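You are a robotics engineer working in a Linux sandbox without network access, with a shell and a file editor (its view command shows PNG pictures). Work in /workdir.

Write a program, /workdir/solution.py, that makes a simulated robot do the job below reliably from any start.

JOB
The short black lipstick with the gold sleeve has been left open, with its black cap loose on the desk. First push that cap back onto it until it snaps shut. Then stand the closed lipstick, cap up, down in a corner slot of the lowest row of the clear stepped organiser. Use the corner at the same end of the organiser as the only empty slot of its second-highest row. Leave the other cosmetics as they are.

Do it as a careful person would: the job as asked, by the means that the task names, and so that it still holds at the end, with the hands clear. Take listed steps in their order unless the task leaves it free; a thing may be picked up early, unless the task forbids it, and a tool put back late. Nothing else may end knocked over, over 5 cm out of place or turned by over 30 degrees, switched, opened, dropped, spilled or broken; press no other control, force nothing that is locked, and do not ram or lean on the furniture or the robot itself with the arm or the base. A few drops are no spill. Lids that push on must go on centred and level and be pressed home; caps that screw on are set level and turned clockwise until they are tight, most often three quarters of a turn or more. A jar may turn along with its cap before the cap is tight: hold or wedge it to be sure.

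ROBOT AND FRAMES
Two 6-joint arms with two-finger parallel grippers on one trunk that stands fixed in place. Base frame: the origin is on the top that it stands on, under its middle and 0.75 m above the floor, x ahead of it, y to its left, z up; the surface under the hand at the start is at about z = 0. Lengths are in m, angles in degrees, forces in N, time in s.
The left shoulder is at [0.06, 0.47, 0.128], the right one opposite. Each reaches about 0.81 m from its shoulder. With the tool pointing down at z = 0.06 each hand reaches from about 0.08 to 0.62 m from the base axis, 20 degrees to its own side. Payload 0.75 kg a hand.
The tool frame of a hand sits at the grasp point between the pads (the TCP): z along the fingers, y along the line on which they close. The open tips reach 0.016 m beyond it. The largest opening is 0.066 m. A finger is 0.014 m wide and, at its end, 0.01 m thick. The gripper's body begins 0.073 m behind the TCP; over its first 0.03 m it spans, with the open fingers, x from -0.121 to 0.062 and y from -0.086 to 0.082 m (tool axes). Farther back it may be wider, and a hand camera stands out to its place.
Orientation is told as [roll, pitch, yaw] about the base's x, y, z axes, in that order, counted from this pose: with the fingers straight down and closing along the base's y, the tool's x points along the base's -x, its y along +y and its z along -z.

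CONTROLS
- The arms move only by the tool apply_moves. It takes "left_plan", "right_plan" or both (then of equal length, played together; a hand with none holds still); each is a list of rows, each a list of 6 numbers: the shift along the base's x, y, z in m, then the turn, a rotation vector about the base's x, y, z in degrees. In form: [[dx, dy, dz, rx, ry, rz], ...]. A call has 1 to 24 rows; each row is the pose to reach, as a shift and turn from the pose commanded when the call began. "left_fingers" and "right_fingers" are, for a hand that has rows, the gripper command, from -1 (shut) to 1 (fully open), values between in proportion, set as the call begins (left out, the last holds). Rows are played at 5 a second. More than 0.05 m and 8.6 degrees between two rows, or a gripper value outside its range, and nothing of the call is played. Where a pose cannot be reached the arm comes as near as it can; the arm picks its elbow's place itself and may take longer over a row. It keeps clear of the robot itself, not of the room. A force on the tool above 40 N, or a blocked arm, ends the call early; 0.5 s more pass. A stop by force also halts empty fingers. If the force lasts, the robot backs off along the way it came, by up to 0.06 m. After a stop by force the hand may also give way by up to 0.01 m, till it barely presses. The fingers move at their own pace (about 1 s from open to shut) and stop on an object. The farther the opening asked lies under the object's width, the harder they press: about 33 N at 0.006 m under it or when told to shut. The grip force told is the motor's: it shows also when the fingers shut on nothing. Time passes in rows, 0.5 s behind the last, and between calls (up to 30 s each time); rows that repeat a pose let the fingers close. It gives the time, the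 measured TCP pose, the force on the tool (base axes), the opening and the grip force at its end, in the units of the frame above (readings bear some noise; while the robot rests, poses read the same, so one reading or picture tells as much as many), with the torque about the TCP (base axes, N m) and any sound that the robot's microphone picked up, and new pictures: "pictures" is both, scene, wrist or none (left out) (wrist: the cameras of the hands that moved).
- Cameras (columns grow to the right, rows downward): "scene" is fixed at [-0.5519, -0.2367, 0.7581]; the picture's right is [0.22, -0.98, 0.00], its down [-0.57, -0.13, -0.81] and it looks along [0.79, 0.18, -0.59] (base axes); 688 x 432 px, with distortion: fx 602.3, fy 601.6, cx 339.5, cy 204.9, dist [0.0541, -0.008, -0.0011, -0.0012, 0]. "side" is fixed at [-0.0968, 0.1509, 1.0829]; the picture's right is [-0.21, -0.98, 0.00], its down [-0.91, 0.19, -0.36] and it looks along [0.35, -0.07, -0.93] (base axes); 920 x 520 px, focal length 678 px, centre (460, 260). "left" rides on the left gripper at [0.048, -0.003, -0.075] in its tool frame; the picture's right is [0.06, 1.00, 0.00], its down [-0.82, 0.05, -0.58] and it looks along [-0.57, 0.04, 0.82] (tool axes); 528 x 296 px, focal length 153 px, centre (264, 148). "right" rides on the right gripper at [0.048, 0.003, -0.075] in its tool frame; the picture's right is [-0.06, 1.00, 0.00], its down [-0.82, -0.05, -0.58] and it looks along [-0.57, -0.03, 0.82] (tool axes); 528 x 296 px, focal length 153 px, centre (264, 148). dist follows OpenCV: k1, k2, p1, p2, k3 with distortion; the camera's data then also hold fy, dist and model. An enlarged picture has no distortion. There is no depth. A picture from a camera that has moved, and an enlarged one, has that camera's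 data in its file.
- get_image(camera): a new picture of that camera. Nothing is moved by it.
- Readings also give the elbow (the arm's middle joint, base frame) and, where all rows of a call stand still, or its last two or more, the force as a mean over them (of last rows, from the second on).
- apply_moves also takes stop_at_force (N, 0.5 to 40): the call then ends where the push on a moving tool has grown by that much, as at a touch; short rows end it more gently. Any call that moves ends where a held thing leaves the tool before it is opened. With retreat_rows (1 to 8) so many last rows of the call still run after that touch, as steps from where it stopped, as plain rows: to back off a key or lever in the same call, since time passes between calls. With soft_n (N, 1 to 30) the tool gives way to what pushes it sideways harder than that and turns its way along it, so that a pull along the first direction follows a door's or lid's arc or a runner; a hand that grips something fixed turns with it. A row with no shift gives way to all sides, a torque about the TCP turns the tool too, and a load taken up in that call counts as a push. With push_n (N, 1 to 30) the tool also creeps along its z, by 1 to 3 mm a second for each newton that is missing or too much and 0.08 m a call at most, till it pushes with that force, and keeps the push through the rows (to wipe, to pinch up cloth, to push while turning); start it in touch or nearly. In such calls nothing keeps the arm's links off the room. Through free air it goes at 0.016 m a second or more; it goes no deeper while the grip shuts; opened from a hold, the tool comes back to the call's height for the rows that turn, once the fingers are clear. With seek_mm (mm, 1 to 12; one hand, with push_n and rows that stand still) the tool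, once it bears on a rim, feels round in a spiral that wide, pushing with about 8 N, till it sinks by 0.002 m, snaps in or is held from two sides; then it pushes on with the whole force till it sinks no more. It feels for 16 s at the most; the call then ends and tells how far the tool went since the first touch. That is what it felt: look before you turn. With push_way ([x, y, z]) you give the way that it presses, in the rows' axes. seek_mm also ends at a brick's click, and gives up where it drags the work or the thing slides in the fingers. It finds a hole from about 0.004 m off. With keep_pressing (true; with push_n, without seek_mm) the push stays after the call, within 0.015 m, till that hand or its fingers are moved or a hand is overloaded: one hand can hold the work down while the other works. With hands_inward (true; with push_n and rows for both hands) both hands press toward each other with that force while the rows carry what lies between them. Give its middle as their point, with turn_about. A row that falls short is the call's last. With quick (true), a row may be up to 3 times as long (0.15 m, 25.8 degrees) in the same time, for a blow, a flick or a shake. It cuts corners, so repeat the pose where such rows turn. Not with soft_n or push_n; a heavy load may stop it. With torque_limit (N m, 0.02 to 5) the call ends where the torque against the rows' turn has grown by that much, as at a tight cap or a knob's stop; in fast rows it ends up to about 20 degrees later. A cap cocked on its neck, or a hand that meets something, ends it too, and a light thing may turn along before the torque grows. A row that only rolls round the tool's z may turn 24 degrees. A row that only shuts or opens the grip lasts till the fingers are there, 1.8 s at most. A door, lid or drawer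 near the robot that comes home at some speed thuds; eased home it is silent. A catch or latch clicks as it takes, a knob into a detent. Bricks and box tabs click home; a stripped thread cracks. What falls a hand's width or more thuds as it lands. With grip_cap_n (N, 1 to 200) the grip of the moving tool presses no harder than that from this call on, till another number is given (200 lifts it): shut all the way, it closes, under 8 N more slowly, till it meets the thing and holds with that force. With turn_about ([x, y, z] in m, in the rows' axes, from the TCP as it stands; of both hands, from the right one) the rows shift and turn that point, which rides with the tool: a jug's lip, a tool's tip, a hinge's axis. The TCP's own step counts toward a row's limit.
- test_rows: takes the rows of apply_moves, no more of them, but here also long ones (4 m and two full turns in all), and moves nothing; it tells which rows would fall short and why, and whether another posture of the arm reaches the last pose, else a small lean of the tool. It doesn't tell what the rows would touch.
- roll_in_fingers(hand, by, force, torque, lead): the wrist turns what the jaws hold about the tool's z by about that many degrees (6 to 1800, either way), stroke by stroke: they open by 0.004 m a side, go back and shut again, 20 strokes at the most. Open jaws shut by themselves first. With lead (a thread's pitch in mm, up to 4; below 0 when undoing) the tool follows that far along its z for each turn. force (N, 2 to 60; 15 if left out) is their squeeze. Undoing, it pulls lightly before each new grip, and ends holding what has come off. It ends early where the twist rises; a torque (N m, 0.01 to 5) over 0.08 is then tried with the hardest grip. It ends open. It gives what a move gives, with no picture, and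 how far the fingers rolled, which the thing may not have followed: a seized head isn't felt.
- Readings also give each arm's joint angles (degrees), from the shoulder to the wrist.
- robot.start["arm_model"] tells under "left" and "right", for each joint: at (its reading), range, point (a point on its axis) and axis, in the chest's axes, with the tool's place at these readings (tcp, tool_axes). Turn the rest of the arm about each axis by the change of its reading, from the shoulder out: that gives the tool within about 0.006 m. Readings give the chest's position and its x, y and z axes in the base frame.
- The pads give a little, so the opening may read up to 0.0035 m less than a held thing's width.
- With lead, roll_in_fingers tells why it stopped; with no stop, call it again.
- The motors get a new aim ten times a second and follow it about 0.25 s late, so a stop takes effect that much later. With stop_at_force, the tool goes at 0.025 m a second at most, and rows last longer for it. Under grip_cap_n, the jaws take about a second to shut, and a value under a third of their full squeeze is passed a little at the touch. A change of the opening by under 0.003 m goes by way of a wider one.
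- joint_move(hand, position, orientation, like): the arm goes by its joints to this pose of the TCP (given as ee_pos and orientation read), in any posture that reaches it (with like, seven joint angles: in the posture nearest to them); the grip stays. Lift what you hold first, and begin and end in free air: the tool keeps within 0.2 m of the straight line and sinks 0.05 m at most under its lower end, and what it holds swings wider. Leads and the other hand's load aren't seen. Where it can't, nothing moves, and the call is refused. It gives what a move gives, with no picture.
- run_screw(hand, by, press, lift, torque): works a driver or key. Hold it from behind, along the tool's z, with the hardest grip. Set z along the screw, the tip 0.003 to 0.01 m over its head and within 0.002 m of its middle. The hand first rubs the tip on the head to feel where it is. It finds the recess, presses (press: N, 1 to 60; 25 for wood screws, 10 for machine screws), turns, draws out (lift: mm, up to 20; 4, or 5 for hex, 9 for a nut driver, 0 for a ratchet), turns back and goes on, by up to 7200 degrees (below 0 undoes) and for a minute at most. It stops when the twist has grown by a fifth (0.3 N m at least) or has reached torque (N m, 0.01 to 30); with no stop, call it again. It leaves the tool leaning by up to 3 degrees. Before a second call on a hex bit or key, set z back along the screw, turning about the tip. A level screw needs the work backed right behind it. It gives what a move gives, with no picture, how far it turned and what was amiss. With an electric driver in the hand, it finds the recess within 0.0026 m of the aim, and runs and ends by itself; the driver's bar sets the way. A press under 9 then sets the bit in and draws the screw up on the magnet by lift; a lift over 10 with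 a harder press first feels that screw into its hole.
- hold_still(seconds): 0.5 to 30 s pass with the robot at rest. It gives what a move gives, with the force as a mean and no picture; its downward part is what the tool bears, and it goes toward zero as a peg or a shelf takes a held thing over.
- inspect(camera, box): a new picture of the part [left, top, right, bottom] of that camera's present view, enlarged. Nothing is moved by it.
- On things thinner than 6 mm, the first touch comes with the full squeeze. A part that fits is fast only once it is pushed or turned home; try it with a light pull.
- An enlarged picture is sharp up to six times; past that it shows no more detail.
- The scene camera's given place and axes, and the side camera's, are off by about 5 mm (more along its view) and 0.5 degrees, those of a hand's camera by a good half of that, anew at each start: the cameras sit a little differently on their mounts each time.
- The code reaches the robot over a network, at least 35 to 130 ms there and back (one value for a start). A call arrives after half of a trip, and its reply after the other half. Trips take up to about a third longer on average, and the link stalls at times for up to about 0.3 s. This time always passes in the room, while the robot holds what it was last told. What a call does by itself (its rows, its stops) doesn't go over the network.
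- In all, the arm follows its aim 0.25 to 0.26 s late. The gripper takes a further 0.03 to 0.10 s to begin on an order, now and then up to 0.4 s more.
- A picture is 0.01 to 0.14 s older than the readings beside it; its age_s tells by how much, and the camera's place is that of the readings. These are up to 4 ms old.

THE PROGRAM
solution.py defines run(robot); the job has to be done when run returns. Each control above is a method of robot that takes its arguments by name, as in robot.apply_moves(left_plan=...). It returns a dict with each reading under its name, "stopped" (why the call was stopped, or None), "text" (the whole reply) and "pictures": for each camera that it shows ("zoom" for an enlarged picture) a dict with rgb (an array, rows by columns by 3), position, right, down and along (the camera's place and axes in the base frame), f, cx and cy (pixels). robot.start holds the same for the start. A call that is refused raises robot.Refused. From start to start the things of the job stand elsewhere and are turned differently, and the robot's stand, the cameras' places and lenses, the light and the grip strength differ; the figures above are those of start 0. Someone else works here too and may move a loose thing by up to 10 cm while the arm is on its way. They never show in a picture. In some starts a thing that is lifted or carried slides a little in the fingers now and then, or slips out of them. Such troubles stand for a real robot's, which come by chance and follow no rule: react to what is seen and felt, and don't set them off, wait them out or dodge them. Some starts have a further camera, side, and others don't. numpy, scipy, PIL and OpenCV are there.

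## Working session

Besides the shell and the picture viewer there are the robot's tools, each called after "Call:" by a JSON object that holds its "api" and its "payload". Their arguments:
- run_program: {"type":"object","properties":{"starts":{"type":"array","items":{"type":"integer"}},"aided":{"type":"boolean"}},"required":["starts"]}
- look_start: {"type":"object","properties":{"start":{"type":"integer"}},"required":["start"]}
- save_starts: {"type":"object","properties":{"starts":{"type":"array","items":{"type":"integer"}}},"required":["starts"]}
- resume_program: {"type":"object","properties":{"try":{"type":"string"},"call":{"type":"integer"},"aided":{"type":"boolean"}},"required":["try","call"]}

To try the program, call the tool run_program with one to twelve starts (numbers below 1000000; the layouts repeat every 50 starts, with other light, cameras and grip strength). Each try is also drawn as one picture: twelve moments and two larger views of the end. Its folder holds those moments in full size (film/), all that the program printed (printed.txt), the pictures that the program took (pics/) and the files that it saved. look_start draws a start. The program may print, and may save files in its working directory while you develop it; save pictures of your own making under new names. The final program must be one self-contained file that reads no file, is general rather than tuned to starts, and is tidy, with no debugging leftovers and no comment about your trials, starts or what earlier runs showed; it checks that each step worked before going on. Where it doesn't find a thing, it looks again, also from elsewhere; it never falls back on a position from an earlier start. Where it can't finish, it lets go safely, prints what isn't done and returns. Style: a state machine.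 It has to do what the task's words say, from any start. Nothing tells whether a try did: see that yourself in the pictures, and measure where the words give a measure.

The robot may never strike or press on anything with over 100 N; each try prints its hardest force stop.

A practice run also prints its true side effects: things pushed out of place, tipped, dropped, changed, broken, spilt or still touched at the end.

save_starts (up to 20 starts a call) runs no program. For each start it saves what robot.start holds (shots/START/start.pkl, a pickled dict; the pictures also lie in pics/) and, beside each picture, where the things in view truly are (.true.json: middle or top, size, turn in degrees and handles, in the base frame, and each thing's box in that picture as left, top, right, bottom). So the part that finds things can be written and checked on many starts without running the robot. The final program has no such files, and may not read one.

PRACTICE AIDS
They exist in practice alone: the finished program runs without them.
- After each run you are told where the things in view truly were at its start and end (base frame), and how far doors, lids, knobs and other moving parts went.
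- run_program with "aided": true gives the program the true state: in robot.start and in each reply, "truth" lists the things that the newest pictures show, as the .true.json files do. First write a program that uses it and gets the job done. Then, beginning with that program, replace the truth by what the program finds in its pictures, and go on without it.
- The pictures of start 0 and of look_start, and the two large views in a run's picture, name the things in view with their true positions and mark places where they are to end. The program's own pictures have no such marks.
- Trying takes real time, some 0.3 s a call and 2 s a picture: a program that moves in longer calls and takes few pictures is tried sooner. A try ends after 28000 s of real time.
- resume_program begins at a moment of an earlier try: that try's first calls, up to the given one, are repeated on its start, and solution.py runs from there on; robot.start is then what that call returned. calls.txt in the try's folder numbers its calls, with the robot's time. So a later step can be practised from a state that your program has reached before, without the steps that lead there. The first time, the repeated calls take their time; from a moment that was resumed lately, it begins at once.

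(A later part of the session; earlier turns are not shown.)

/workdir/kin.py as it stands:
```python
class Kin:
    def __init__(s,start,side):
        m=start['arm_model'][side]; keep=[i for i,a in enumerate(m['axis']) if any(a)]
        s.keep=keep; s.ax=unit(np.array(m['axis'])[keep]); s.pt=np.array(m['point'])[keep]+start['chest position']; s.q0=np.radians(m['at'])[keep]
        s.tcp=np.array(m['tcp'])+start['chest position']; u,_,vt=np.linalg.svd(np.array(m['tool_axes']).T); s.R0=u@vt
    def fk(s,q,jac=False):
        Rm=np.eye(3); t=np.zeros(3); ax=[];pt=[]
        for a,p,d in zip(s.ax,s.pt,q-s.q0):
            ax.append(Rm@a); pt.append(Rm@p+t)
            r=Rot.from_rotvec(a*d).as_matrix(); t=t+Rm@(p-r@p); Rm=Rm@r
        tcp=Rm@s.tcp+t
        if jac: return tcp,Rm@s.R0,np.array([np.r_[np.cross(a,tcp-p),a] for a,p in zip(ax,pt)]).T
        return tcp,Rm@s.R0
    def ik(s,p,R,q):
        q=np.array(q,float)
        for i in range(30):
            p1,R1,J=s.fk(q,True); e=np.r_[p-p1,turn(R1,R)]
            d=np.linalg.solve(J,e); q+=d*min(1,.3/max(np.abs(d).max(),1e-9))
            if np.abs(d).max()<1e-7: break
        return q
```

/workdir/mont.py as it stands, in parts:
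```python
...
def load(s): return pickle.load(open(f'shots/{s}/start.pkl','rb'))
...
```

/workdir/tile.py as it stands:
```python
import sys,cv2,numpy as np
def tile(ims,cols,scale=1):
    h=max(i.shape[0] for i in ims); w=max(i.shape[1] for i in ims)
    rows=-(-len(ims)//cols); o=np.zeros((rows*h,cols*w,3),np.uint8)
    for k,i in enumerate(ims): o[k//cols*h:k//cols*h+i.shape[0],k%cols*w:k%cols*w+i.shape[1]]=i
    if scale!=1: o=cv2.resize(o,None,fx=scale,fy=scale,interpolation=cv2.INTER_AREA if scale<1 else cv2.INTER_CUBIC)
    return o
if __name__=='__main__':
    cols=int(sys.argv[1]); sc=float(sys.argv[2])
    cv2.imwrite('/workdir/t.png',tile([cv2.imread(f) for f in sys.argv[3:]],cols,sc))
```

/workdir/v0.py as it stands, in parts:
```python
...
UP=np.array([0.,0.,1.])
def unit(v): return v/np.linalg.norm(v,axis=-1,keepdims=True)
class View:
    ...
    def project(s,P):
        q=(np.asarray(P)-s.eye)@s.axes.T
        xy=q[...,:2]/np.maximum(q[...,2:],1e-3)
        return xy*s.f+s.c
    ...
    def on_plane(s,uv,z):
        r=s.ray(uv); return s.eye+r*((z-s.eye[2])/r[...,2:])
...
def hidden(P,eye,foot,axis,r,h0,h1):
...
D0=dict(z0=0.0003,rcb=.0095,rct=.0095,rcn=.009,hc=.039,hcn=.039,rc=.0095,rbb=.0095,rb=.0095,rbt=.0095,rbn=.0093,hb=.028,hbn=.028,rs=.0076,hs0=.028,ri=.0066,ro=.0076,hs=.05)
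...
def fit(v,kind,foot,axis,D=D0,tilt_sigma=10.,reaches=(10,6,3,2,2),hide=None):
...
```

View /workdir/t.png

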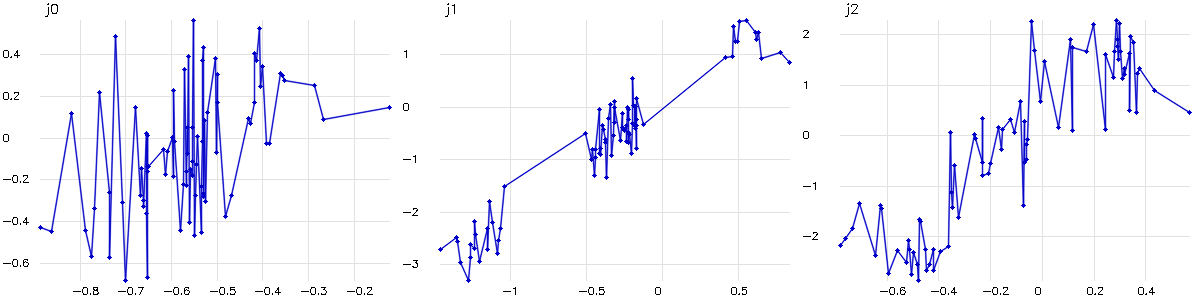

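```bash
cd /workdir; cat > arm1.py <<'EOF'
import pickle
R0=np.diag([-1.,1.,-1.])
def rmat(o): return Rot.from_euler('xyz',o,degrees=True).as_matrix()@R0
def euler(R): return Rot.from_matrix(R@R0).as_euler('xyz',degrees=True)
def turn(Ra,Rb): return Rot.from_matrix(Rb@Ra.T).as_rotvec()
def rot(v): return Rot.from_rotvec(v).as_matrix()
def align(a,b):
    c=np.cross(a,b); s=np.linalg.norm(c)
    return rot(c/max(s,1e-12)*np.arctan2(s,a@b))
class Rec:
    def __init__(s,r): s._r=r; s.start=r.start; s.Refused=r.Refused; s.log=[('start',{},r.start)]
    def __getattr__(s,n):
        def f(**k):
            o=getattr(s._r,n)(**k); s.log.append((n,k,o)); return o
        return f
    def note(s,**k): s.log.append(('note',k,{}))
    def dump(s): pickle.dump(s.log,open('log.pkl','wb'))
BAND=np.radians([.15,.85,.35,.08,.2,.15]); SOFT=np.radians([.08,.13,.08,.1,.15,.15]); KP=np.array([230,120,230.])
class Arm:
    def __init__(s,robot,side):
        s.robot=robot; s.side=side; s.K=Kin(robot.start,side)
        s.read(robot.start); s.cp,s.cR=s.p.copy(),s.R.copy(); s.mid=np.zeros(6)
        v=View(robot.start['pictures'][side]); s.cam_p=(v.eye-s.p)@s.R; s.cam_R=v.axes@s.R; s.wide=v
    def read(s,o):
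        s.o=o; s.p=np.array(o[s.side+'_ee_pos']); s.R=rmat(o[s.side+'_orientation'])
        s.q=s.K.ik(s.p,s.R,np.radians(o[s.side+'_joint angles'])[s.K.keep])
        s.force=np.array(o[s.side+'_wrist_force']); s.width=o[s.side+'_gripper_width']
        s.J=s.K.fk(s.q,True)[2]; s.tau=-s.J.T@np.r_[s.force,np.cross(-.2*s.R[:,2],s.force)]
    def play(s,poses,width=None,**k):
        rows=[np.r_[p-s.cp,np.degrees(turn(s.cR,R))].tolist() for p,R in poses]
        if width is not None: k[s.side+'_fingers']=float(np.clip(width/.033-1,-1,1))
        o=s.robot.apply_moves(**{s.side+'_plan':rows},**k); s.read(o); s.cp,s.cR=poses[-1]
        if o['stopped']: s.cp,s.cR=s.p.copy(),s.R.copy(); print('stopped',o['stopped'])
        if o.get('heard'): print('heard',o['heard'])
        return o
    def learn(s,gain=.6):
        est=s.K.ik(s.cp,s.cR,s.q)-s.q; est[1:3]-=s.tau[1:3]/KP[1:3]
        s.mid+=gain*(est-s.mid)
    def jump(s,p,R):
        o=s.robot.joint_move(hand=s.side,position=list(map(float,p)),orientation=euler(R).tolist()); s.read(o); s.cp,s.cR=np.array(p),R; s.learn(1)
    def move(s,p,R,step=.015,free=True,rest=True,n=1,**k):
        q1=s.K.ik(p,R,s.q); dq=q1-s.q; d=p-s.p; w=turn(s.R,R)
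        n=int(max(n,np.ceil(np.linalg.norm(d)/step),np.ceil(np.linalg.norm(w)/np.radians(5))))
        qs=[s.q]
        for i in range(1,n+1): qs.append(s.K.ik(s.p+d*i/n,rot(w*i/n)@s.R,qs[-1]))
        way=[np.tanh((b-a)*n/SOFT) for a,b in zip(qs,qs[1:])]
        rows=[q+s.mid+BAND*x for q,x in zip(qs[1:],way)]; rows+=[rows[-1]]*2
        if rest: rows+=[q1+s.mid]
        o=s.play([s.K.fk(q) for q in rows],**k)
        if free and rest and not o['stopped']: s.learn()
        return o
    def shift(s,point,d,**k):
        """moves the tool point by d with waist, shoulder and elbow alone"""
        Jp=(s.J[:3]+np.cross(s.J[3:].T,s.R@point).T)[:,:3]
        q=s.q.copy(); q[:3]+=np.linalg.solve(Jp,d)
        return s.move(*s.K.fk(q),**k)
    def settle(s,p,R,tol=.0007,tries=4,**k):
        for i in range(tries):
            if np.linalg.norm(p-s.p)<tol and np.linalg.norm(turn(s.R,R))<np.radians(.8): break
            if np.linalg.norm(turn(s.R,R))<np.radians(.6): s.shift(np.zeros(3),p-s.p,**k)
            else: s.move(p,R,**k)
            print('   settle',((p-s.p)*1000).round(1),np.degrees(turn(s.R,R)).round(1),np.degrees(s.mid))
    def zoom(s,P,w=62,h=35):
        s.wide.eye=s.p+s.R@s.cam_p; s.wide.axes=s.cam_R@s.R.T
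        u,v=s.wide.project(P); u=np.clip(u,w,528-w); v=np.clip(v,h,296-h)
        return View(s.robot.inspect(camera=s.side,box=[int(u-w),int(v-h),int(u+w),int(v+h)])['pictures']['zoom'])
    def tool_of(s,v):
        R=v.axes.T@s.cam_R; return v.eye-R@s.cam_p,R
def seed(v,kind,guess,D):
    g=v.rgb.max(2); bg=np.percentile(g,70)
    h=D['hc'] if kind=='cap' else D['hs']
    m=(g<.3*bg).astype(np.uint8)
    if kind=='lip': m=((v.rgb[...,0]>1.6*v.rgb[...,1]+8)).astype(np.uint8); m=cv2.dilate(m,np.ones((5,5),np.uint8))
    n,lab,st,ce=cv2.connectedComponentsWithStats(m); p=v.project(guess+h*UP)
    i=1+np.argmin([np.linalg.norm(ce[i]-p)+1000*(st[i,4]<300) for i in range(1,n)])
    dt=cv2.distanceTransform((lab==i).astype(np.uint8),cv2.DIST_L2,5); y,x=np.unravel_index(dt.argmax(),dt.shape)
    if kind=='lip': h-=.003
    return v.on_plane(np.array([x,y]),guess[2]+h)-h*UP
def tru(o,name): return next((t for t in o.get('truth',[]) if t['name']==name),None)
D=dict(D0,hc=.041,hcn=.041)
EOF
cat > e8.py <<'EOF'
def run(robot):
    np.set_printoptions(precision=2,suppress=True,linewidth=200)
    r=Rec(robot); a=Arm(r,'right'); rng=np.random.default_rng(0); sc=View(robot.start['pictures']['scene'])
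    def scene(P):
        u,v=sc.project(P); r.inspect(camera='scene',box=[int(u-57),int(v-36),int(u+57),int(v+36)])
    try:
        cap=np.array([.129,-.049,0]); R=rmat([0,0,0])
        a.jump(np.array([.16,-.2,.2]),R); a.move(cap+[0,0,.08],R,width=.045)
        v=a.zoom(cap+[0,0,.025]); f,ax,i=fit(v,'cap',seed(v,'cap',cap,D),UP,D,reaches=(14,10,8,6,3,2,2)); print('cap',f*1000,np.degrees(ax[:2])); r.note(kind='cap',f=f,ax=ax)
        R=align(UP,ax)@R
        a.settle(f+.06*ax,R)
        v=a.zoom(f+.025*ax); f,ax,i=fit(v,'cap',f,ax,D); print('cap',f*1000,np.degrees(ax[:2])); r.note(kind='cap',f=f,ax=ax)
        a.settle(f+.039*ax,R)
        v=a.zoom(f+.022*ax,78,44); f,ax,i=fit(v,'cap',f,ax,D); r.note(kind='cap',f=f,ax=ax)
        a.play([(a.cp,a.cR)]*7,width=0.); print('w',a.width,a.o['right_grip_force'])
        p,Rt=a.tool_of(v); hf,ha=(f-p)@Rt,ax@Rt
        a.move(a.p+[0,0,.07],R)
        v=a.zoom(a.p+a.R@(hf+.022*ha),78,44); p,Rt=a.tool_of(v)
        f,ax,i=fit(v,'cap',p+Rt@hf,Rt@ha,D); print('held before',hf*1000,np.degrees(ha[:2])); hf,ha=(f-p)@Rt,ax@Rt; print('held',hf*1000,np.degrees(ha[:2])); r.note(kind='held',f=f,ax=ax)
        lip=np.array(tru(r.get_image(camera='scene'),'black lipstick')['centre'])*[1,1,0]
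        rad=unit(np.r_[lip[:2]-[.06,-.47],0]); tan=np.cross(UP,rad); R=rmat([0,0,np.degrees(np.arctan2(rad[1],rad[0]))-90])
        a.move(lip+[0,0,.11]-.02*tan,R)
        v=a.zoom(lip+[0,0,.03]); lf,la,i=fit(v,'lip',seed(v,'lip',lip,D),UP,D,reaches=(14,10,8,6,3,2,2)); print('lip',lf*1000,np.degrees(la[:2])); r.note(kind='lip',f=lf,ax=la)
        up=la; R=align(R@ha,up)@R; U=unit(tan-(tan@up)*up); V=np.cross(up,U); B=np.array([U,V,up])
        tilted=lambda th: rot(np.radians(th)*V)@R
        def look(tag,free=False):
            nonlocal lf,la,hf,ha
            v=a.zoom(lf+.056*up,90,50); p,Rt=a.tool_of(v)
            cf,ca,i=fit(v,'cap',p+Rt@hf,Rt@ha,D,reaches=(4,2,2)); r.note(kind='held',f=cf,ax=ca); dh=(cf-p)@Rt-hf; da=ca@Rt-ha
            if np.linalg.norm(dh)>.0015: hf,ha=(cf-p)@Rt,ca@Rt
            cf,ca=p+Rt@hf,Rt@ha
            lf,la,i=fit(v,'lip',lf,la if free else up,D,tilt_sigma=5 if free else .2,reaches=(12,8,6,4,2,2),hide=lambda P:hidden(P,v.eye,cf,ca,.0099,-.0004,.041))
            r.note(kind='look',tag=tag,f=lf,ax=la,cf=cf,ca=ca)
            e=B@(cf-(lf+.05*la)); print(tag,'e',e*1000,'capTilt',np.degrees(B[:2]@ca),'lipTilt',np.degrees(B[:2]@la),'lipfoot',B@lf*1000,'F',B@a.force,'slip',dh*1000,np.degrees(da[:2]))
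            return e
        for th,lift in ((15,.001),(15,0),(12,.0008),(18,.0012)):
            print('=== tilt',th,lift)
            Rt=tilted(th); goal=lambda e,Rt: lf+.05*up+np.array(e)@B-Rt@hf
            a.move(goal([.003,0,.012],Rt),Rt); look('hover'); a.settle(goal([.003,0,.004],Rt),Rt)
            for it in range(4):
                e=look('align'); d=np.array([.003,0,.003])-e
                if abs(d[0])<.0008 and abs(d[1])<.0004: break
                a.shift(hf,d@B)
            a.shift(hf,-.009*up,n=6,free=False); e=look('land',True); scene(lf+.05*up); z0=a.p@up
            for it in range(5):
                need=z0+lift-a.p@up
                if need<.0003: break
                a.shift(hf,need*up,free=False); print('   lifted',(a.p@up-z0)*1000)
            e=look('lift',True)
            a.shift(hf,-.005*U,n=3,free=False); e=look('sweep',True); scene(lf+.05*up)
            a.shift(hf,-.005*up,n=4,free=False); e=look('down',True); scene(lf+.05*up)
            for t2,dz in ((th*.6,.003),(th*.3,.004),(0,.006),(0,.005)):
                Rt=tilted(t2); c=B@(a.p+a.R@hf-lf-.05*up)
                a.move(goal([-.001 if t2 else 0,0,c[2]-dz],Rt),Rt,n=4,free=False); e=look('straight',True)
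            scene(lf+.05*up)
            if th==18: break
            a.move(a.p+.028*up,a.R,step=.004,free=False); e=look('out',True)
            v=a.zoom(lip+[0,0,.03])
            if abs(np.degrees(B[:2]@la)).max()>5: break
    finally:
        r.dump()
EOF
cat v0.py kin.py arm1.py e8.py > solution.py
```

```text
(no output)
```

Call:
{"api": "run_program", "payload": {"starts": [9], "aided": true}}

```text
start 9: the program ran to its end; ended at 165 s after 149 calls; force stops 0; side effects: lipstick black/cap is still touched; picture: runs/013_start9/film.png
truly, at the start (base frame, m): black lipstick middle [0.141, -0.153, 0.014], turned 133.0 degrees; front row sixth slot top [0.35, -0.18, 0.003], turned -89.0 degrees; plastic sticker wallet middle [0.353, 0.474, 0.014], turned -72.0 degrees; canister lid middle [0.494, 0.618, 0.108], turned -30.0 degrees; purple exercise book middle [0.33, 0.442, 0.01], turned -85.0 degrees; colourful sticker magazine middle [0.351, 0.415, 0.006], turned -87.0 degrees; lower puzzle magazine middle [0.343, 0.419, 0.002], turned -87.0 degrees; white charger cord middle [0.498, 0.566, 0.039]; white charger plug middle [0.573, 0.494, 0.087], turned -131.0 degrees; lamp head middle [0.55, 0.62, 0.153], turned to -0.1 degrees (shut -15.0, open 50.0); yellow lamb figure middle [0.526, 0.424, 0.026], turned -55.0 degrees; mint pen cap middle [0.566, 0.321, 0.13], turned -59.0 degrees; red and white canister middle [0.494, 0.618, 0.056], turned -30.0 degrees; clear green box lid middle [0.592, 0.434, 0.073], turned to -0.0 degrees (shut 0.0, open 115.0); clear jar lid middle [0.584, 0.497, 0.055], turned -90.0 degrees; sweet tub lid middle [0.451, -0.58, 0.109], turned -128.0 degrees
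truly, at the end (base frame, m): black lipstick middle [0.155, -0.149, 0.014], turned 128.0 degrees; front row sixth slot top [0.35, -0.18, 0.003], turned -89.0 degrees; black lipstick cap middle [0.152, -0.148, 0.069], turned -104.0 degrees; black lipstick bullet middle [0.155, -0.149, 0.04], slid to 0.0029 (shut 0.0, open 0.014); black lipstick sleeve middle [0.155, -0.149, 0.039], turned to 67.0 degrees (shut 0.0, open 300.0); red and white lipstick cap middle [0.233, -0.067, 0.01], turned 174.0 degrees; frosted pink lip gloss middle [0.279, -0.142, 0.009], turned -171.0 degrees; frosted pink lip gloss wand middle [0.282, -0.159, 0.009], turned -171.0 degrees; red and white lipstick middle [0.237, -0.031, 0.01], turned 174.0 degrees; rose lip gloss middle [0.293, -0.125, 0.007], turned -169.0 degrees; lilac lip gloss middle [0.266, -0.055, 0.008], turned -6.0 degrees; rose lip gloss wand middle [0.298, -0.148, 0.007], turned -169.0 degrees; coral lip gloss middle [0.301, -0.068, 0.007], turned 4.0 degrees; grey lip gloss middle [0.32, -0.162, 0.008], turned 1.0 degrees; grey lip gloss wand middle [0.32, -0.128, 0.008], turned 1.0 degrees; light coral capsule lip gloss middle [0.319, -0.215, 0.008], turned -101.0 degrees
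truly, parts that move: lamp head turns from -15 (shut) to 50 (open) degrees: -0.1 at the start, -0.1 to -0.1 on the way, -0.1 at the end; clear green box lid turns from 0 (shut) to 115 (open) degrees: -0 at the start, -0 to -0 on the way, -0 at the end; black lipstick sleeve turns from 0 (shut) to 300 (open) degrees: -0 at the start, -0 to 67 on the way, 67 at the end; black lipstick bullet slides from 0 (shut) to 14 (open) mm: -0 at the start, -0 to 2.9 on the way, 2.9 at the end
07] [0.71 0.12]
straight e [ -1.97   0.46 -21.29] capTilt [ 2.82 -0.95] lipTilt [ 3.47 -0.51] lipfoot [-177.41  100.45    1.01] F [ 0.36 -0.81 -1.41] slip [ 0.92  0.15 -0.05] [-1.76 -0.29]
out e [2.61 0.33 3.88] capTilt [ 2.97 -1.48] lipTilt [-1.23 -0.39] lipfoot [-177.94  102.21    0.97] F [ 0.19 -2.5  -1.66] slip [-0.81 -0.15  0.47] [0.27 0.15]
=== tilt 18 0.0012
hover e [-0.54  0.54  9.33] capTilt [20.33 -1.  ] lipTilt [-0.06 -0.04] lipfoot [-174.77  102.32    2.  ] F [ 0.2  -0.95 -1.52] slip [-0.39  0.03 -0.34] [ 0.77 -0.06]
   settle [0.2 1.3 1.7] [ 1.6  0.  -0.6] [-0.03 -0.7  -0.17 -0.15 -0.04 -0.06]
   settle [-0.5 -0.3  2.4] [0.3 0.1 0.1] [-0.02 -0.84 -0.34 -0.05  0.   -0.2 ]
   settle [ 0.4 -0.1  0.6] [0.  0.2 0.1] [-0.08 -0.75 -0.12 -0.02 -0.05 -0.31]
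   settle [0.5 0.2 0.7] [0.1 0.1 0.2] [-0.09 -0.7  -0.   -0.1  -0.07 -0.25]
align e [3.6  0.24 3.44] capTilt [20.34 -0.87] lipTilt [-0.06 -0.07] lipfoot [-174.65  102.54    1.71] F [ 0.25  1.75 -1.95] slip [-0.5   0.04 -0.53] [ 1.16 -0.06]
land e [ 4.69  0.55 -3.47] capTilt [20.64 -2.16] lipTilt [-0.88 -0.96] lipfoot [-175.41  102.84   -0.23] F [1.36 2.19 1.  ] slip [-0.53  0.   -0.43] [ 1.05 -0.04]
   lifted -0.4943558980457924
   lifted -0.1824748190281944
   lifted 0.009602714937773094
   lifted 0.10364888662706129
   lifted 0.18524416378505604
lift e [ 3.92 -0.16 -3.16] capTilt [20.93 -2.03] lipTilt [-2.03  1.31] lipfoot [-176.58  104.13   -0.19] F [ 1.15 -5.34  3.  ] slip [-0.53  0.03 -0.43] [ 1.04 -0.08]
sweep e [ 3.49 -0.3  -3.51] capTilt [20.97 -2.38] lipTilt [-8.13  1.8 ] lipfoot [-177.23  103.91    0.55] F [ 1.74 -2.99  1.58] slip [-0.48  0.06 -0.62] [ 1.25 -0.12]
down e [ 3.86 -0.24 -3.92] capTilt [21.52 -2.59] lipTilt [-10.41   1.54] lipfoot [-177.31  103.48    0.29] F [ 0.67 -3.2   9.34] slip [-1.06  0.04 -0.55] [ 2.18 -0.08]
straight e [ 3.94 -0.01 -3.05] capTilt [13.49 -0.11] lipTilt [-4.53 -0.1 ] lipfoot [-178.22  101.99    0.18] F [ 2.24 -2.26  8.02] slip [-1.13 -0.01 -0.47] [ 2.13 -0.01]
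straight e [ 3.43 -0.02 -3.19] capTilt [ 8.2  -0.07] lipTilt [-3.47 -0.67] lipfoot [-179.43  101.4     0.47] F [0.1  2.57 7.38] slip [-1.05  0.03 -0.31] [ 1.81 -0.09]
straight e [ 3.11 -0.27 -5.74] capTilt [2.84 0.04] lipTilt [-1.89 -0.4 ] lipfoot [-180.56  100.47    2.62] F [ 0.29 -1.93 13.67] slip [ 0.31 -0.23  0.2 ] [-1.22  0.32]
straight e [ 1.44 -0.   -4.14] capTilt [3.04 0.1 ] lipTilt [-1.41 -0.81] lipfoot [-181.3   100.13    0.81] F [-0.55  5.21  6.73] slip [ 0.42 -0.19 -0.66] [-0.15  0.3 ]
```

```bash
cd /workdir; cut -c1-175 runs/013_start9/printed.txt | head -120
```

```text
cap [125.61 -43.38   2.69] [-0.65 -1.15]
   settle [ 0.5 -0.5  2. ] [ 0.1 -0.1  0.1] [-0.04 -0.84 -0.13 -0.03 -0.1  -0.04]
   settle [-0.3 -0.5  2.4] [ 0.  -0.1  0.1] [-0.02 -0.82 -0.26 -0.04  0.01  0.03]
   settle [-0.2 -0.4  2.5] [ 0.  -0.1  0.1] [-0.01 -0.8  -0.38 -0.04  0.03  0.02]
   settle [-0.1 -0.1  2.4] [ 0.1 -0.1  0.1] [-0.01 -0.92 -0.43 -0.03 -0.04  0.01]
cap [125.49 -43.45   2.17] [-0.78 -1.07]
   settle [-0.1  0.   0.7] [ 2.4 -0.5  0.1] [ 0.02 -0.94 -0.28 -0.07 -0.04  0.04]
   settle [0.1 0.2 4.1] [ 0.4 -0.2  0.1] [ 0.04 -0.83 -0.12 -0.12 -0.02  0.03]
   settle [-0.2  2.   4.8] [ 0.7 -0.1  0.1] [ 0.04 -0.83  0.01 -0.03 -0.07 -0.01]
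   settle [0.3 1.  4.3] [ 0.5 -0.1 -0. ] [ 0.03 -0.9  -0.09 -0.01 -0.05 -0.04]
w 0.0186 33.1
held before [-0.66  0.87 35.3 ] [ 0.36 -0.43]
held [-0.81  0.44 35.85] [-0.11 -0.34]
lip [ 138.82 -145.45    6.45] [-2.1  -1.02]
=== tilt 15 0.001
hover e [-1.07  0.04 10.66] capTilt [14.68 -0.36] lipTilt [-0.09 -0.01] lipfoot [-165.78  107.48    3.59] F [-1.2   3.87 -2.74] slip [ 0.25  0.   -0.31] [-0.03 -0.01]
   settle [0.6 0.4 1.7] [ 2.  -0.2 -0.9] [-0.13 -0.73 -0.18 -0.07  0.01 -0.04]
   settle [-0.3 -0.1  1.6] [ 0.1 -0.   0.1] [-0.09 -0.78 -0.22 -0.07  0.1  -0.06]
   settle [-0.2  0.   1.5] [ 0.1 -0.   0.1] [-0.06 -0.75 -0.16 -0.07  0.09 -0.07]
   settle [-0.2  0.2  1.3] [0.1 0.1 0.2] [-0.07 -0.74 -0.12 -0.02  0.03 -0.17]
align e [2.71 0.41 2.94] capTilt [14.97 -0.18] lipTilt [-0.08 -0.06] lipfoot [-165.33  107.47    3.43] F [ 0.07 -1.3  -1.23] slip [ 0.11 -0.03 -0.43] [0.39 0.07]
align e [3.01 0.13 3.06] capTilt [14.98 -0.09] lipTilt [-0.09 -0.05] lipfoot [-165.36  107.43    3.32] F [-0.71 -2.57  0.71] slip [ 0.05 -0.03 -0.2 ] [0.14 0.07]
land e [ 4.64  1.13 -2.53] capTilt [15.33 -1.62] lipTilt [-1.07 -0.51] lipfoot [-166.85  107.64   -0.01] F [-2.59 10.01 -2.02] slip [ 0.11 -0.06 -0.46] [0.42 0.11]
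   lifted 0.09625266305791913
   lifted 0.09981006149543947
   lifted -0.08547351970793204
   lifted 0.027001332393736255
   lifted 0.21762101125336053
lift e [ 4.51  1.36 -2.4 ] capTilt [15.17 -1.94] lipTilt [-1.21  0.36] lipfoot [-167.03  108.18    0.39] F [ 0.29 -2.18 -1.15] slip [ 0.09 -0.05 -0.37] [0.34 0.12]
sweep e [ 4.46  0.98 -2.56] capTilt [15.1  -2.16] lipTilt [-6.41  0.21] lipfoot [-167.81  108.51    0.99] F [ 0.57 -1.1   0.59] slip [ 0.08 -0.09 -0.44] [0.44 0.16]
down e [ 4.84 -0.21 -2.95] capTilt [15.3  -2.36] lipTilt [-6.28 -0.59] lipfoot [-168.33  108.4     0.12] F [-1.24  4.14  4.87] slip [ 0.06 -0.08 -0.55] [0.63 0.16]
straight e [ 2.97  0.32 -2.83] capTilt [8.92 0.31] lipTilt [-3.04 -1.64] lipfoot [-169.41  107.62    0.74] F [ 1.   -0.25  5.23] slip [-0.05 -0.02 -0.31] [0.43 0.08]
straight e [ 1.85  0.16 -3.1 ] capTilt [4.71 0.45] lipTilt [-1.64 -1.25] lipfoot [-170.33  106.51    0.96] F [0.37 0.15 8.32] slip [-0.17  0.05  0.09] [ 0.05 -0.03]
straight e [ 2.04 -0.51 -5.92] capTilt [0.12 0.69] lipTilt [-1.48 -1.1 ] lipfoot [-170.56  105.61    3.22] F [-0.5   0.93  9.72] slip [-0.25 -0.45 -0.78] [0.99 0.93]
straight e [ 2.35 -0.96 -5.12] capTilt [-0.06  0.72] lipTilt [-1.74 -0.27] lipfoot [-171.3   105.1     2.34] F [0.04 5.55 7.75] slip [-0.47 -0.45 -0.71] [1.25 0.92]
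out e [ 2.4   1.84 22.26] capTilt [-0.07  0.22] lipTilt [-1.47 -0.21] lipfoot [-171.63  104.66    0.93] F [-0.36  5.9  -5.86] slip [-0.76 -0.39 -0.59] [1.54 0.82]
=== tilt 15 0
hover e [0.21 0.06 8.07] capTilt [14.78 -0.34] lipTilt [-0.09  0.  ] lipfoot [-168.42  105.09    3.01] F [-0.13 -1.18  0.57] slip [ 0.49 -0.39 -0.79] [-0.24  0.82]
   settle [-0.2  0.8  0.7] [ 1.4 -0.1 -0.7] [-0.02 -0.77 -0.11 -0.08 -0.03 -0.06]
   settle [0.2 0.  1.9] [ 0.4  0.  -0. ] [-0.04 -0.79 -0.22 -0.09 -0.09 -0.04]
   settle [0.4 0.  1.1] [ 0.2  0.1 -0. ] [-0.1  -0.77 -0.04 -0.06 -0.08 -0.12]
   settle [0.2 0.1 0.9] [ 0.2  0.1 -0. ] [-0.13 -0.73 -0.26 -0.06 -0.09 -0.09]
align e [3.46 0.13 3.34] capTilt [15.03 -0.19] lipTilt [-0.09 -0.04] lipfoot [-168.55  105.31    2.67] F [ 0.52 -7.12  1.63] slip [-0.8  -0.4  -1.15] [2.39 0.85]
land e [ 4.65 -0.21 -4.64] capTilt [15.29 -1.72] lipTilt [-0.71 -0.47] lipfoot [-169.26  105.37    0.6 ] F [-0.14 -3.02 -0.58] slip [-0.87 -0.48 -1.06] [2.36 0.95]
lift e [ 4.7  -0.24 -4.6 ] capTilt [15.3  -1.72] lipTilt [-0.79 -0.39] lipfoot [-169.28  105.42    0.56] F [-0.14 -3.02 -0.58] slip [-0.87 -0.5  -1.03] [2.32 0.97]
sweep e [ 4.44 -0.63 -4.56] capTilt [15.41 -1.87] lipTilt [-4.85 -0.13] lipfoot [-170.31  105.41    0.8 ] F [ 1.   -3.39  1.94] slip [-0.82 -0.42 -1.14] [2.39 0.85]
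down e [ 4.31 -0.5  -4.76] capTilt [15.52 -1.88] lipTilt [-4.24 -1.12] lipfoot [-170.79  104.74    0.7 ] F [-1.89  8.78  7.08] slip [-0.81 -0.38 -1.18] [2.44 0.81]
straight e [ 3.23  0.12 -1.75] capTilt [11.81  0.03] lipTilt [-3.5  -1.58] lipfoot [-172.42  103.78    0.32] F [ 0.39 -2.43  8.76] slip [-0.77 -0.31 -1.4 ] [2.67 0.7 ]
straight e [ 2.81 -0.15 -2.34] capTilt [ 7.16 -0.22] lipTilt [-2.37 -0.9 ] lipfoot [-173.72  103.05    0.67] F [2.03 6.62 5.34] slip [ 0.   -0.07 -0.  ] [0.02 0.1 ]
straight e [ 2.48 -0.78 -3.6 ] capTilt [2.66 0.05] lipTilt [-1.65 -0.84] lipfoot [-174.62  102.1     1.69] F [ 0.79  2.05 11.79] slip [-0.43 -0.26 -0.35] [0.85 0.47]
straight e [ 2.22 -0.86 -3.26] capTilt [2.72 0.24] lipTilt [-1.78 -0.68] lipfoot [-175.16  101.16    1.25] F [0.56 2.97 8.9 ] slip [-0.59 -0.18 -0.21] [0.87 0.35]
out e [ 2.08  1.3  23.5 ] capTilt [ 2.79 -0.08] lipTilt [-1.49 -0.12] lipfoot [-175.41  100.56    0.41] F [-0.73  6.4  -4.76] slip [-0.56 -0.1   0.46] [-0.08  0.2 ]
=== tilt 12 0.0008
hover e [ 1.09 -1.7   9.45] capTilt [14.38 -0.52] lipTilt [-0.07 -0.  ] lipfoot [-172.99  100.92    3.02] F [ 1.16 -4.26  0.82] slip [-0.32 -0.29  0.52] [-0.56  0.46]
   settle [0.4 1.3 2.1] [ 1.3 -0.2 -0.3] [-0.11 -0.48 -0.05 -0.14 -0.06 -0.12]
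   settle [-0.1  1.   3.8] [ 0.5 -0.  -0.2] [-0.11 -0.52 -0.1  -0.11  0.08 -0.06]
   settle [-0.2  1.4  3.1] [ 0.5 -0.  -0.1] [-0.08 -0.52 -0.23 -0.13  0.   -0.08]
   settle [ 0.1 -0.3  1.6] [ 0.2 -0.  -0. ] [-0.08 -0.64 -0.27 -0.16 -0.02 -0.1 ]
align e [ 3.14 -0.3   2.25] capTilt [14.51 -0.9 ] lipTilt [-0.1  -0.05] lipfoot [-172.52  101.09    3.01] F [ 0.36 -3.95  0.71] slip [-0.5  -0.13 -0.49] [1.11 0.27]
land e [ 4.37  0.72 -2.92] capTilt [14.91 -2.07] lipTilt [-1.4  -2.17] lipfoot [-173.75  101.37    0.57] F [-1.73  1.82  0.59] slip [-0.56 -0.05 -0.47] [1.14 0.1 ]
   lifted 0.10169570875166734
   lifted 0.0017786992187601713
   lifted 0.003557398437506465
   lifted 0.005336097656266636
   lifted 0.00711479687501293
lift e [ 3.84 -0.37 -2.8 ] capTilt [14.93 -2.07] lipTilt [-0.95 -0.49] lipfoot [-173.7   101.48    0.45] F [ 0.11 -3.57 -0.69] slip [-0.55 -0.1  -0.4 ] [1.05 0.15]
sweep e [ 0.25 -0.13 -1.83] capTilt [14.95 -2.29] lipTilt [-1.4  -0.76] lipfoot [-174.35  101.29   -0.82] F [ 0.92 -2.45  0.36] slip [-0.56 -0.04 -0.3 ] [0.92 0.05]
down e [-0.03  0.17 -3.96] capTilt [15.19 -2.59] lipTilt [-1.75 -2.03] lipfoot [-174.46  101.18   -0.75] F [-0.62  3.26  5.17] slip [-0.56 -0.07 -0.32] [0.96 0.08]
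straight e [-0.3   0.11 -5.14] capTilt [10.15 -0.27] lipTilt [-1.04 -1.17] lipfoot [-174.94  100.37    0.12] F [-0.52 -0.28  2.08] slip [-0.57 -0.09 -0.33] [1.   0.12]
straight e [-0.51  0.18 -7.82] capTilt [ 6.54 -0.41] lipTilt [ 0.07 -1.37] lipfoot [-175.43   99.92    0.58] F [0.63 2.09 1.88] slip [-0.6   0.08 -0.26] [ 0.93 -0.15]
straight e [ -1.18   0.33 -16.3 ] capTilt [ 2.84 -0.63] lipTilt [ 1.79 -0.57] lipfoot [-176.48   99.68    2.45] F [-1.26  3.94 -1.44] slip [-0.65 -0.11 -0.07] [0.71 0.12]
straight e [ -1.97   0.46 -21.29] capTilt [ 2.82 -0.95] lipTilt [ 3.47 -0.51] lipfoot [-177.41  100.45    1.01] F [ 0.36 -0.81 -1.41] slip [ 0.92  0.15 -0.05] [-1.76 -0.29]
out e [2.61 0.33 3.88] capTilt [ 2.97 -1.48] lipTilt [-1.23 -0.39] lipfoot [-177.94  102.21    0.97] F [ 0.19 -2.5  -1.66] slip [-0.81 -0.15  0.47] [0.27 0.15]
=== tilt 18 0.0012
hover e [-0.54  0.54  9.33] capTilt [20.33 -1.  ] lipTilt [-0.06 -0.04] lipfoot [-174.77  102.32    2.  ] F [ 0.2  -0.95 -1.52] slip [-0.39  0.03 -0.34] [ 0.77 -0.06]
   settle [0.2 1.3 1.7] [ 1.6  0.  -0.6] [-0.03 -0.7  -0.17 -0.15 -0.04 -0.06]
   settle [-0.5 -0.3  2.4] [0.3 0.1 0.1] [-0.02 -0.84 -0.34 -0.05  0.   -0.2 ]
   settle [ 0.4 -0.1  0.6] [0.  0.2 0.1] [-0.08 -0.75 -0.12 -0.02 -0.05 -0.31]
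   settle [0.5 0.2 0.7] [0.1 0.1 0.2] [-0.09 -0.7  -0.   -0.1  -0.07 -0.25]
align e [3.6  0.24 3.44] capTilt [20.34 -0.87] lipTilt [-0.06 -0.07] lipfoot [-174.65  102.54    1.71] F [ 0.25  1.75 -1.95] slip [-0.5   0.04 -0.53] [ 1.16 -0.06]
land e [ 4.69  0.55 -3.47] capTilt [20.64 -2.16] lipTilt [-0.88 -0.96] lipfoot [-175.41  102.84   -0.23] F [1.36 2.19 1.  ] slip [-0.53  0.   -0.43] [ 1.05 -0.04]
   lifted -0.4943558980457924
   lifted -0.1824748190281944
   lifted 0.009602714937773094
   lifted 0.10364888662706129
   lifted 0.18524416378505604
lift e [ 3.92 -0.16 -3.16] capTilt [20.93 -2.03] lipTilt [-2.03  1.31] lipfoot [-176.58  104.13   -0.19] F [ 1.15 -5.34  3.  ] slip [-0.53  0.03 -0.43] [ 1.04 -0.08]
sweep e [ 3.49 -0.3  -3.51] capTilt [20.97 -2.38] lipTilt [-8.13  1.8 ] lipfoot [-177.23  103.91    0.55] F [ 1.74 -2.99  1.58] slip [-0.48  0.06 -0.62] [ 1.25 -0.12]
down e [ 3.86 -0.24 -3.92] capTilt [21.52 -2.59] lipTilt [-10.41   1.54] lipfoot [-177.31  103.48    0.29] F [ 0.67 -3.2   9.34] slip [-1.06  0.04 -0.55] [ 2.18 -0.08]
straight e [ 3.94 -0.01 -3.05] capTilt [13.49 -0.11] lipTilt [-4.53 -0.1 ] lipfoot [-178.22  101.99    0.18] F [ 2.24 -2.26  8.02] slip [-1.13 -0.01 -0.47] [ 2.13 -0.01]
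straight e [ 3.43 -0.02 -3.19] capTilt [ 8.2  -0.07] lipTilt [-3.47 -0.67] lipfoot [-179.43  101.4     0.47] F [0.1  2.57 7.38] slip [-1.05  0.03 -0.31] [ 1.81 -0.09]
straight e [ 3.11 -0.27 -5.74] capTilt [2.84 0.04] lipTilt [-1.89 -0.4 ] lipfoot [-180.56  100.47    2.62] F [ 0.29 -1.93 13.67] slip [ 0.31 -0.23  0.2 ] [-1.22  0.32]
straight e [ 1.44 -0.   -4.14] capTilt [3.04 0.1 ] lipTilt [-1.41 -0.81] lipfoot [-181.3   100.13    0.81] F [-0.55  5.21  6.73] slip [ 0.42 -0.19 -0.66] [-0.15  0.3 ]
```

```bash
cd /workdir; cat > c1.py <<'EOF'
exec(open('v0.py').read()); exec(open('kin.py').read()); exec(open('arm1.py').read())
from tile import tile
L=pickle.load(open('runs/013_start9/log.pkl','rb')); ims=[]; sc=[]
for i,(n,k,o) in enumerate(L):
    if n=='inspect' and k['camera']=='right': v=View(o['pictures']['zoom'])
    if n=='inspect' and k['camera']=='scene': sc.append(o['pictures']['zoom']['rgb'][110:330,240:450,::-1])
    if n=='note' and k['kind']=='look' and k['tag'] in('align','land','sweep','down','out'):
        im=(255*(v.rgb[:,170:360,::-1]/255)**.7).astype(np.uint8).copy(); cv2.putText(im,k['tag'],(2,12),0,.5,(0,0,255)); ims.append(im)
print(len(ims),len(sc))
cv2.imwrite('t.png',tile([ims[i] for i in (1,2,3,4,11,12,13,14,15,16)],5,2))
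cv2.imwrite('t1.png',tile(sc[:12],4,2))
EOF
python c1.py
```

```text
20 16
```

View /workdir/t.png

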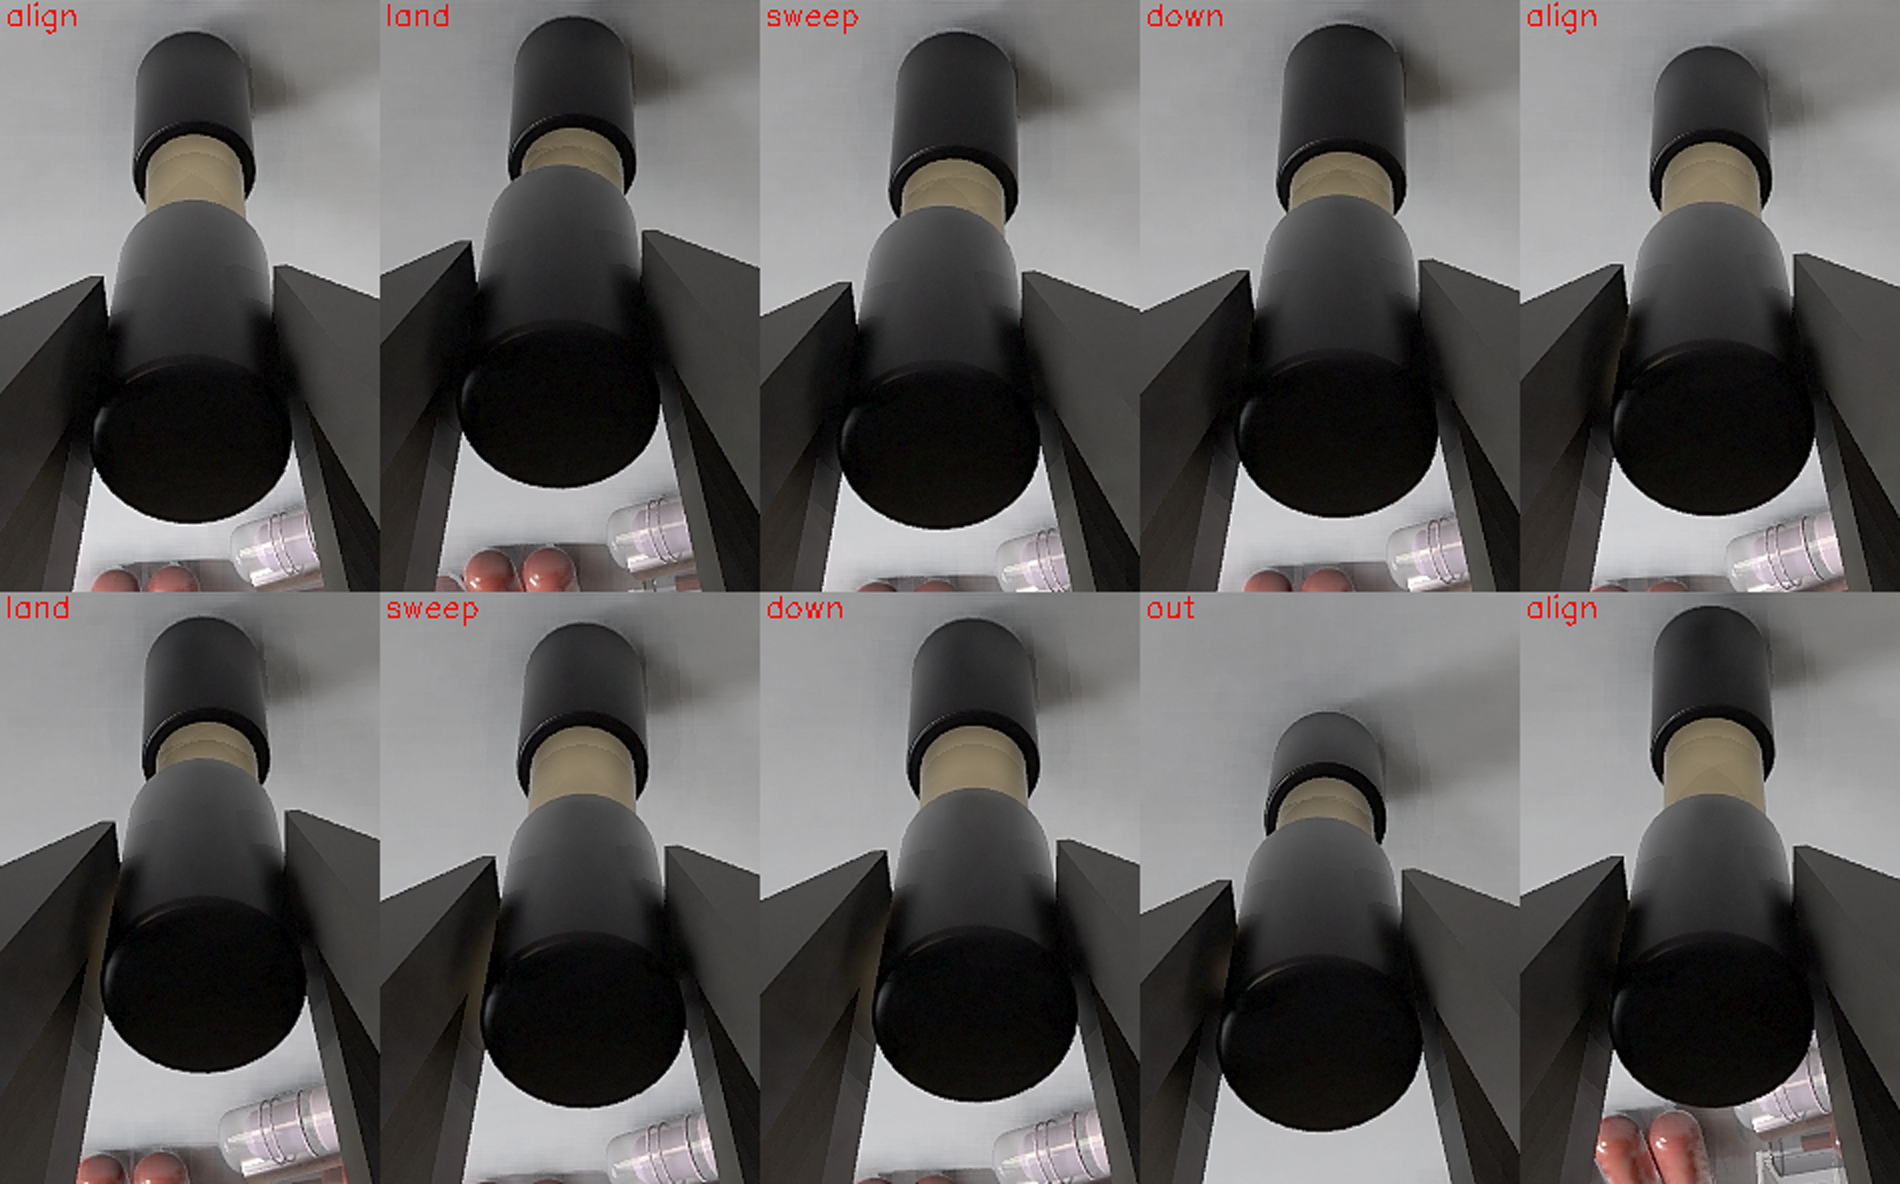

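View /workdir/t1.png

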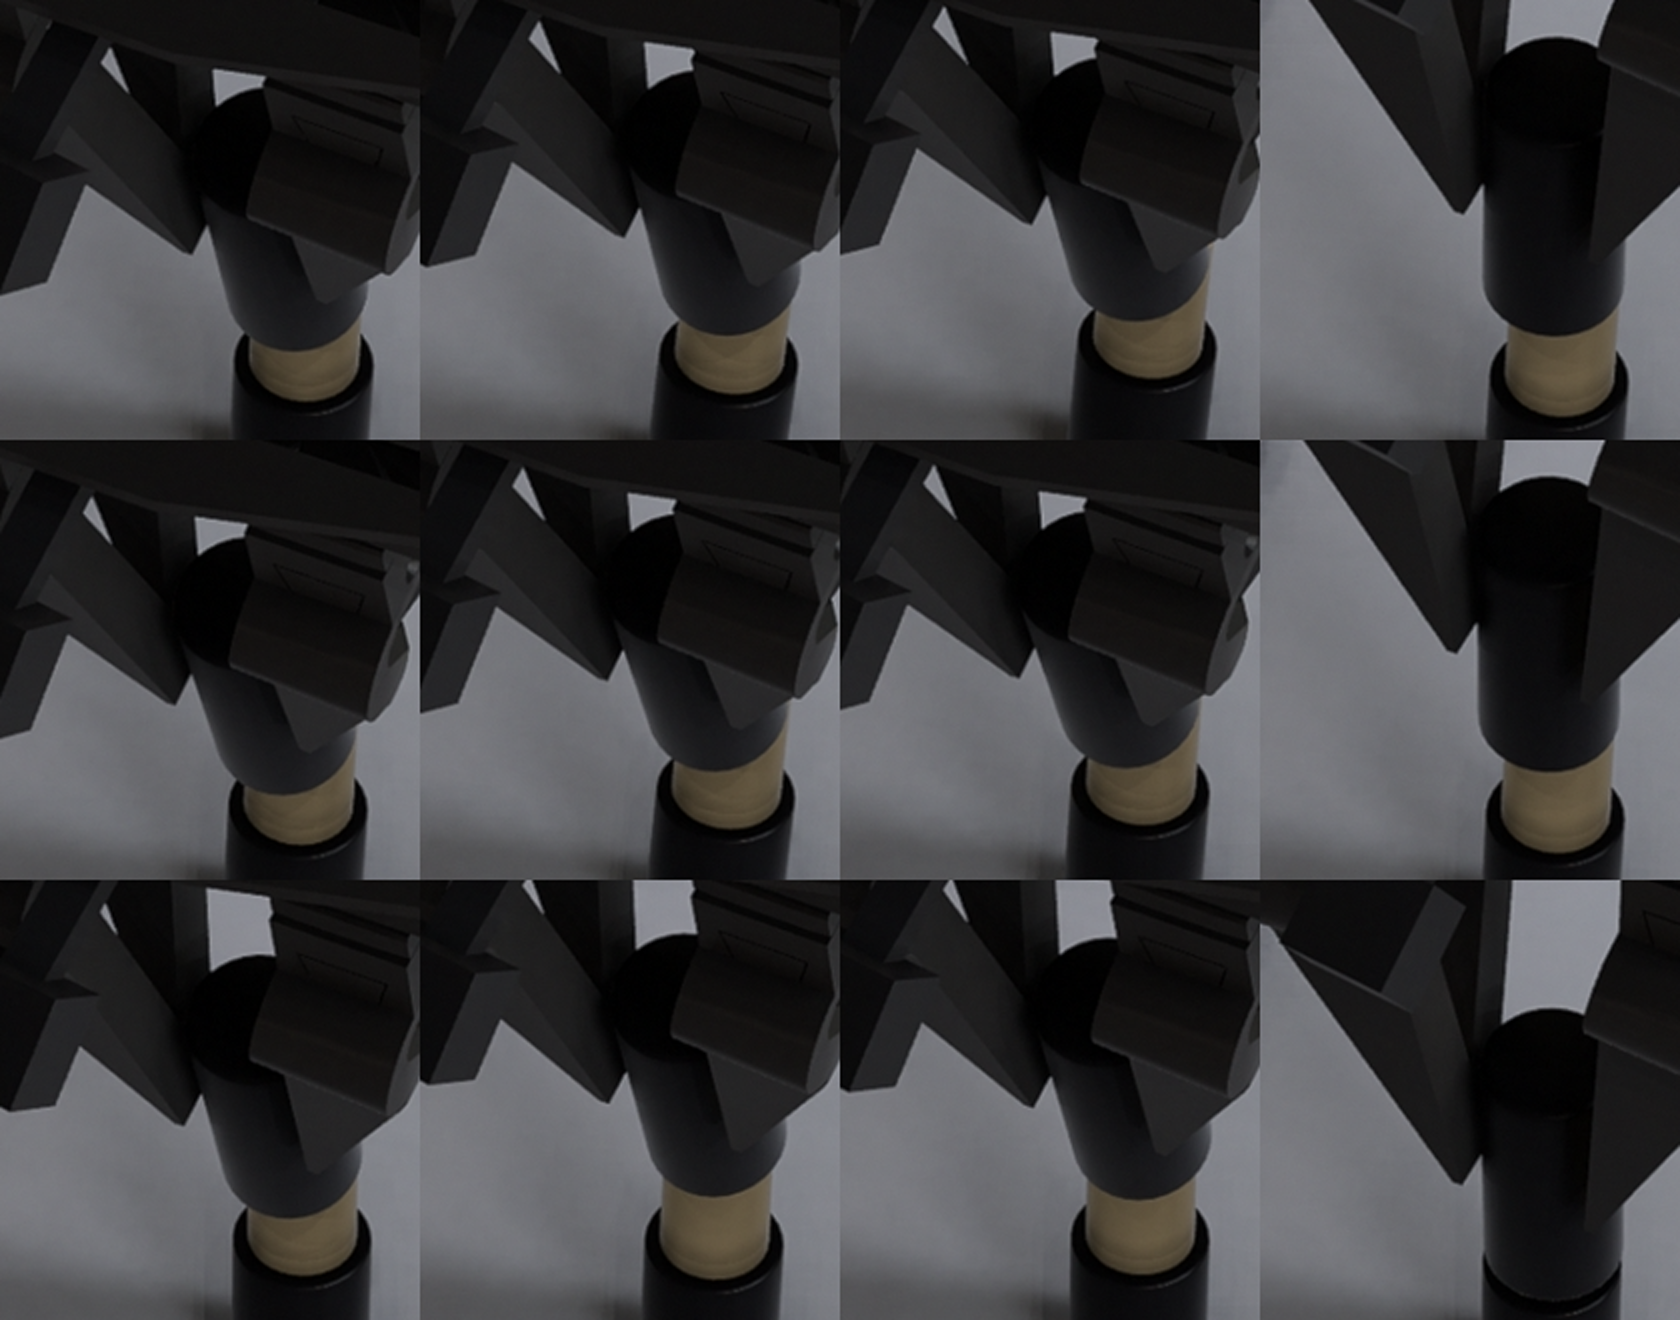

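```bash
cd /workdir; cat > e9.py <<'EOF'
def run(robot):
    np.set_printoptions(precision=2,suppress=True,linewidth=200)
    r=Rec(robot); a=Arm(r,'right')
    try:
        cap=np.array([.129,-.049,0]); R=rmat([0,0,-10])
        a.jump(np.array([.16,-.2,.2]),R); a.move(cap+[0,-.02,.1],R,width=.066)
        lip=np.array(tru(r.get_image(camera='right'),'black lipstick')['centre'])*[1,1,0]; m=(cap+lip)/2
        for lean,z,back in ((0,.1,.0),(0,.078,.02),(12,.09,.02),(24,.085,.03),(36,.09,.04),(44,.10,.07)):
            Rt=rot(np.radians(lean)*-R[:,1])@R
            a.move(m+[0,0,z]+back*R[:,0],Rt)
            for name,P in (('cap',cap+[0,0,.022]),('lip',lip+[0,0,.026])):
                a.zoom(P,62,35); r.note(kind=name,guess=P*[1,1,0],lean=lean)
            a.zoom(m+[0,0,.024],78,44); r.note(kind='both',lean=lean)
    finally:
        r.dump()
EOF
cat v0.py kin.py arm1.py e9.py > solution.py
```

```text
(no output)
```

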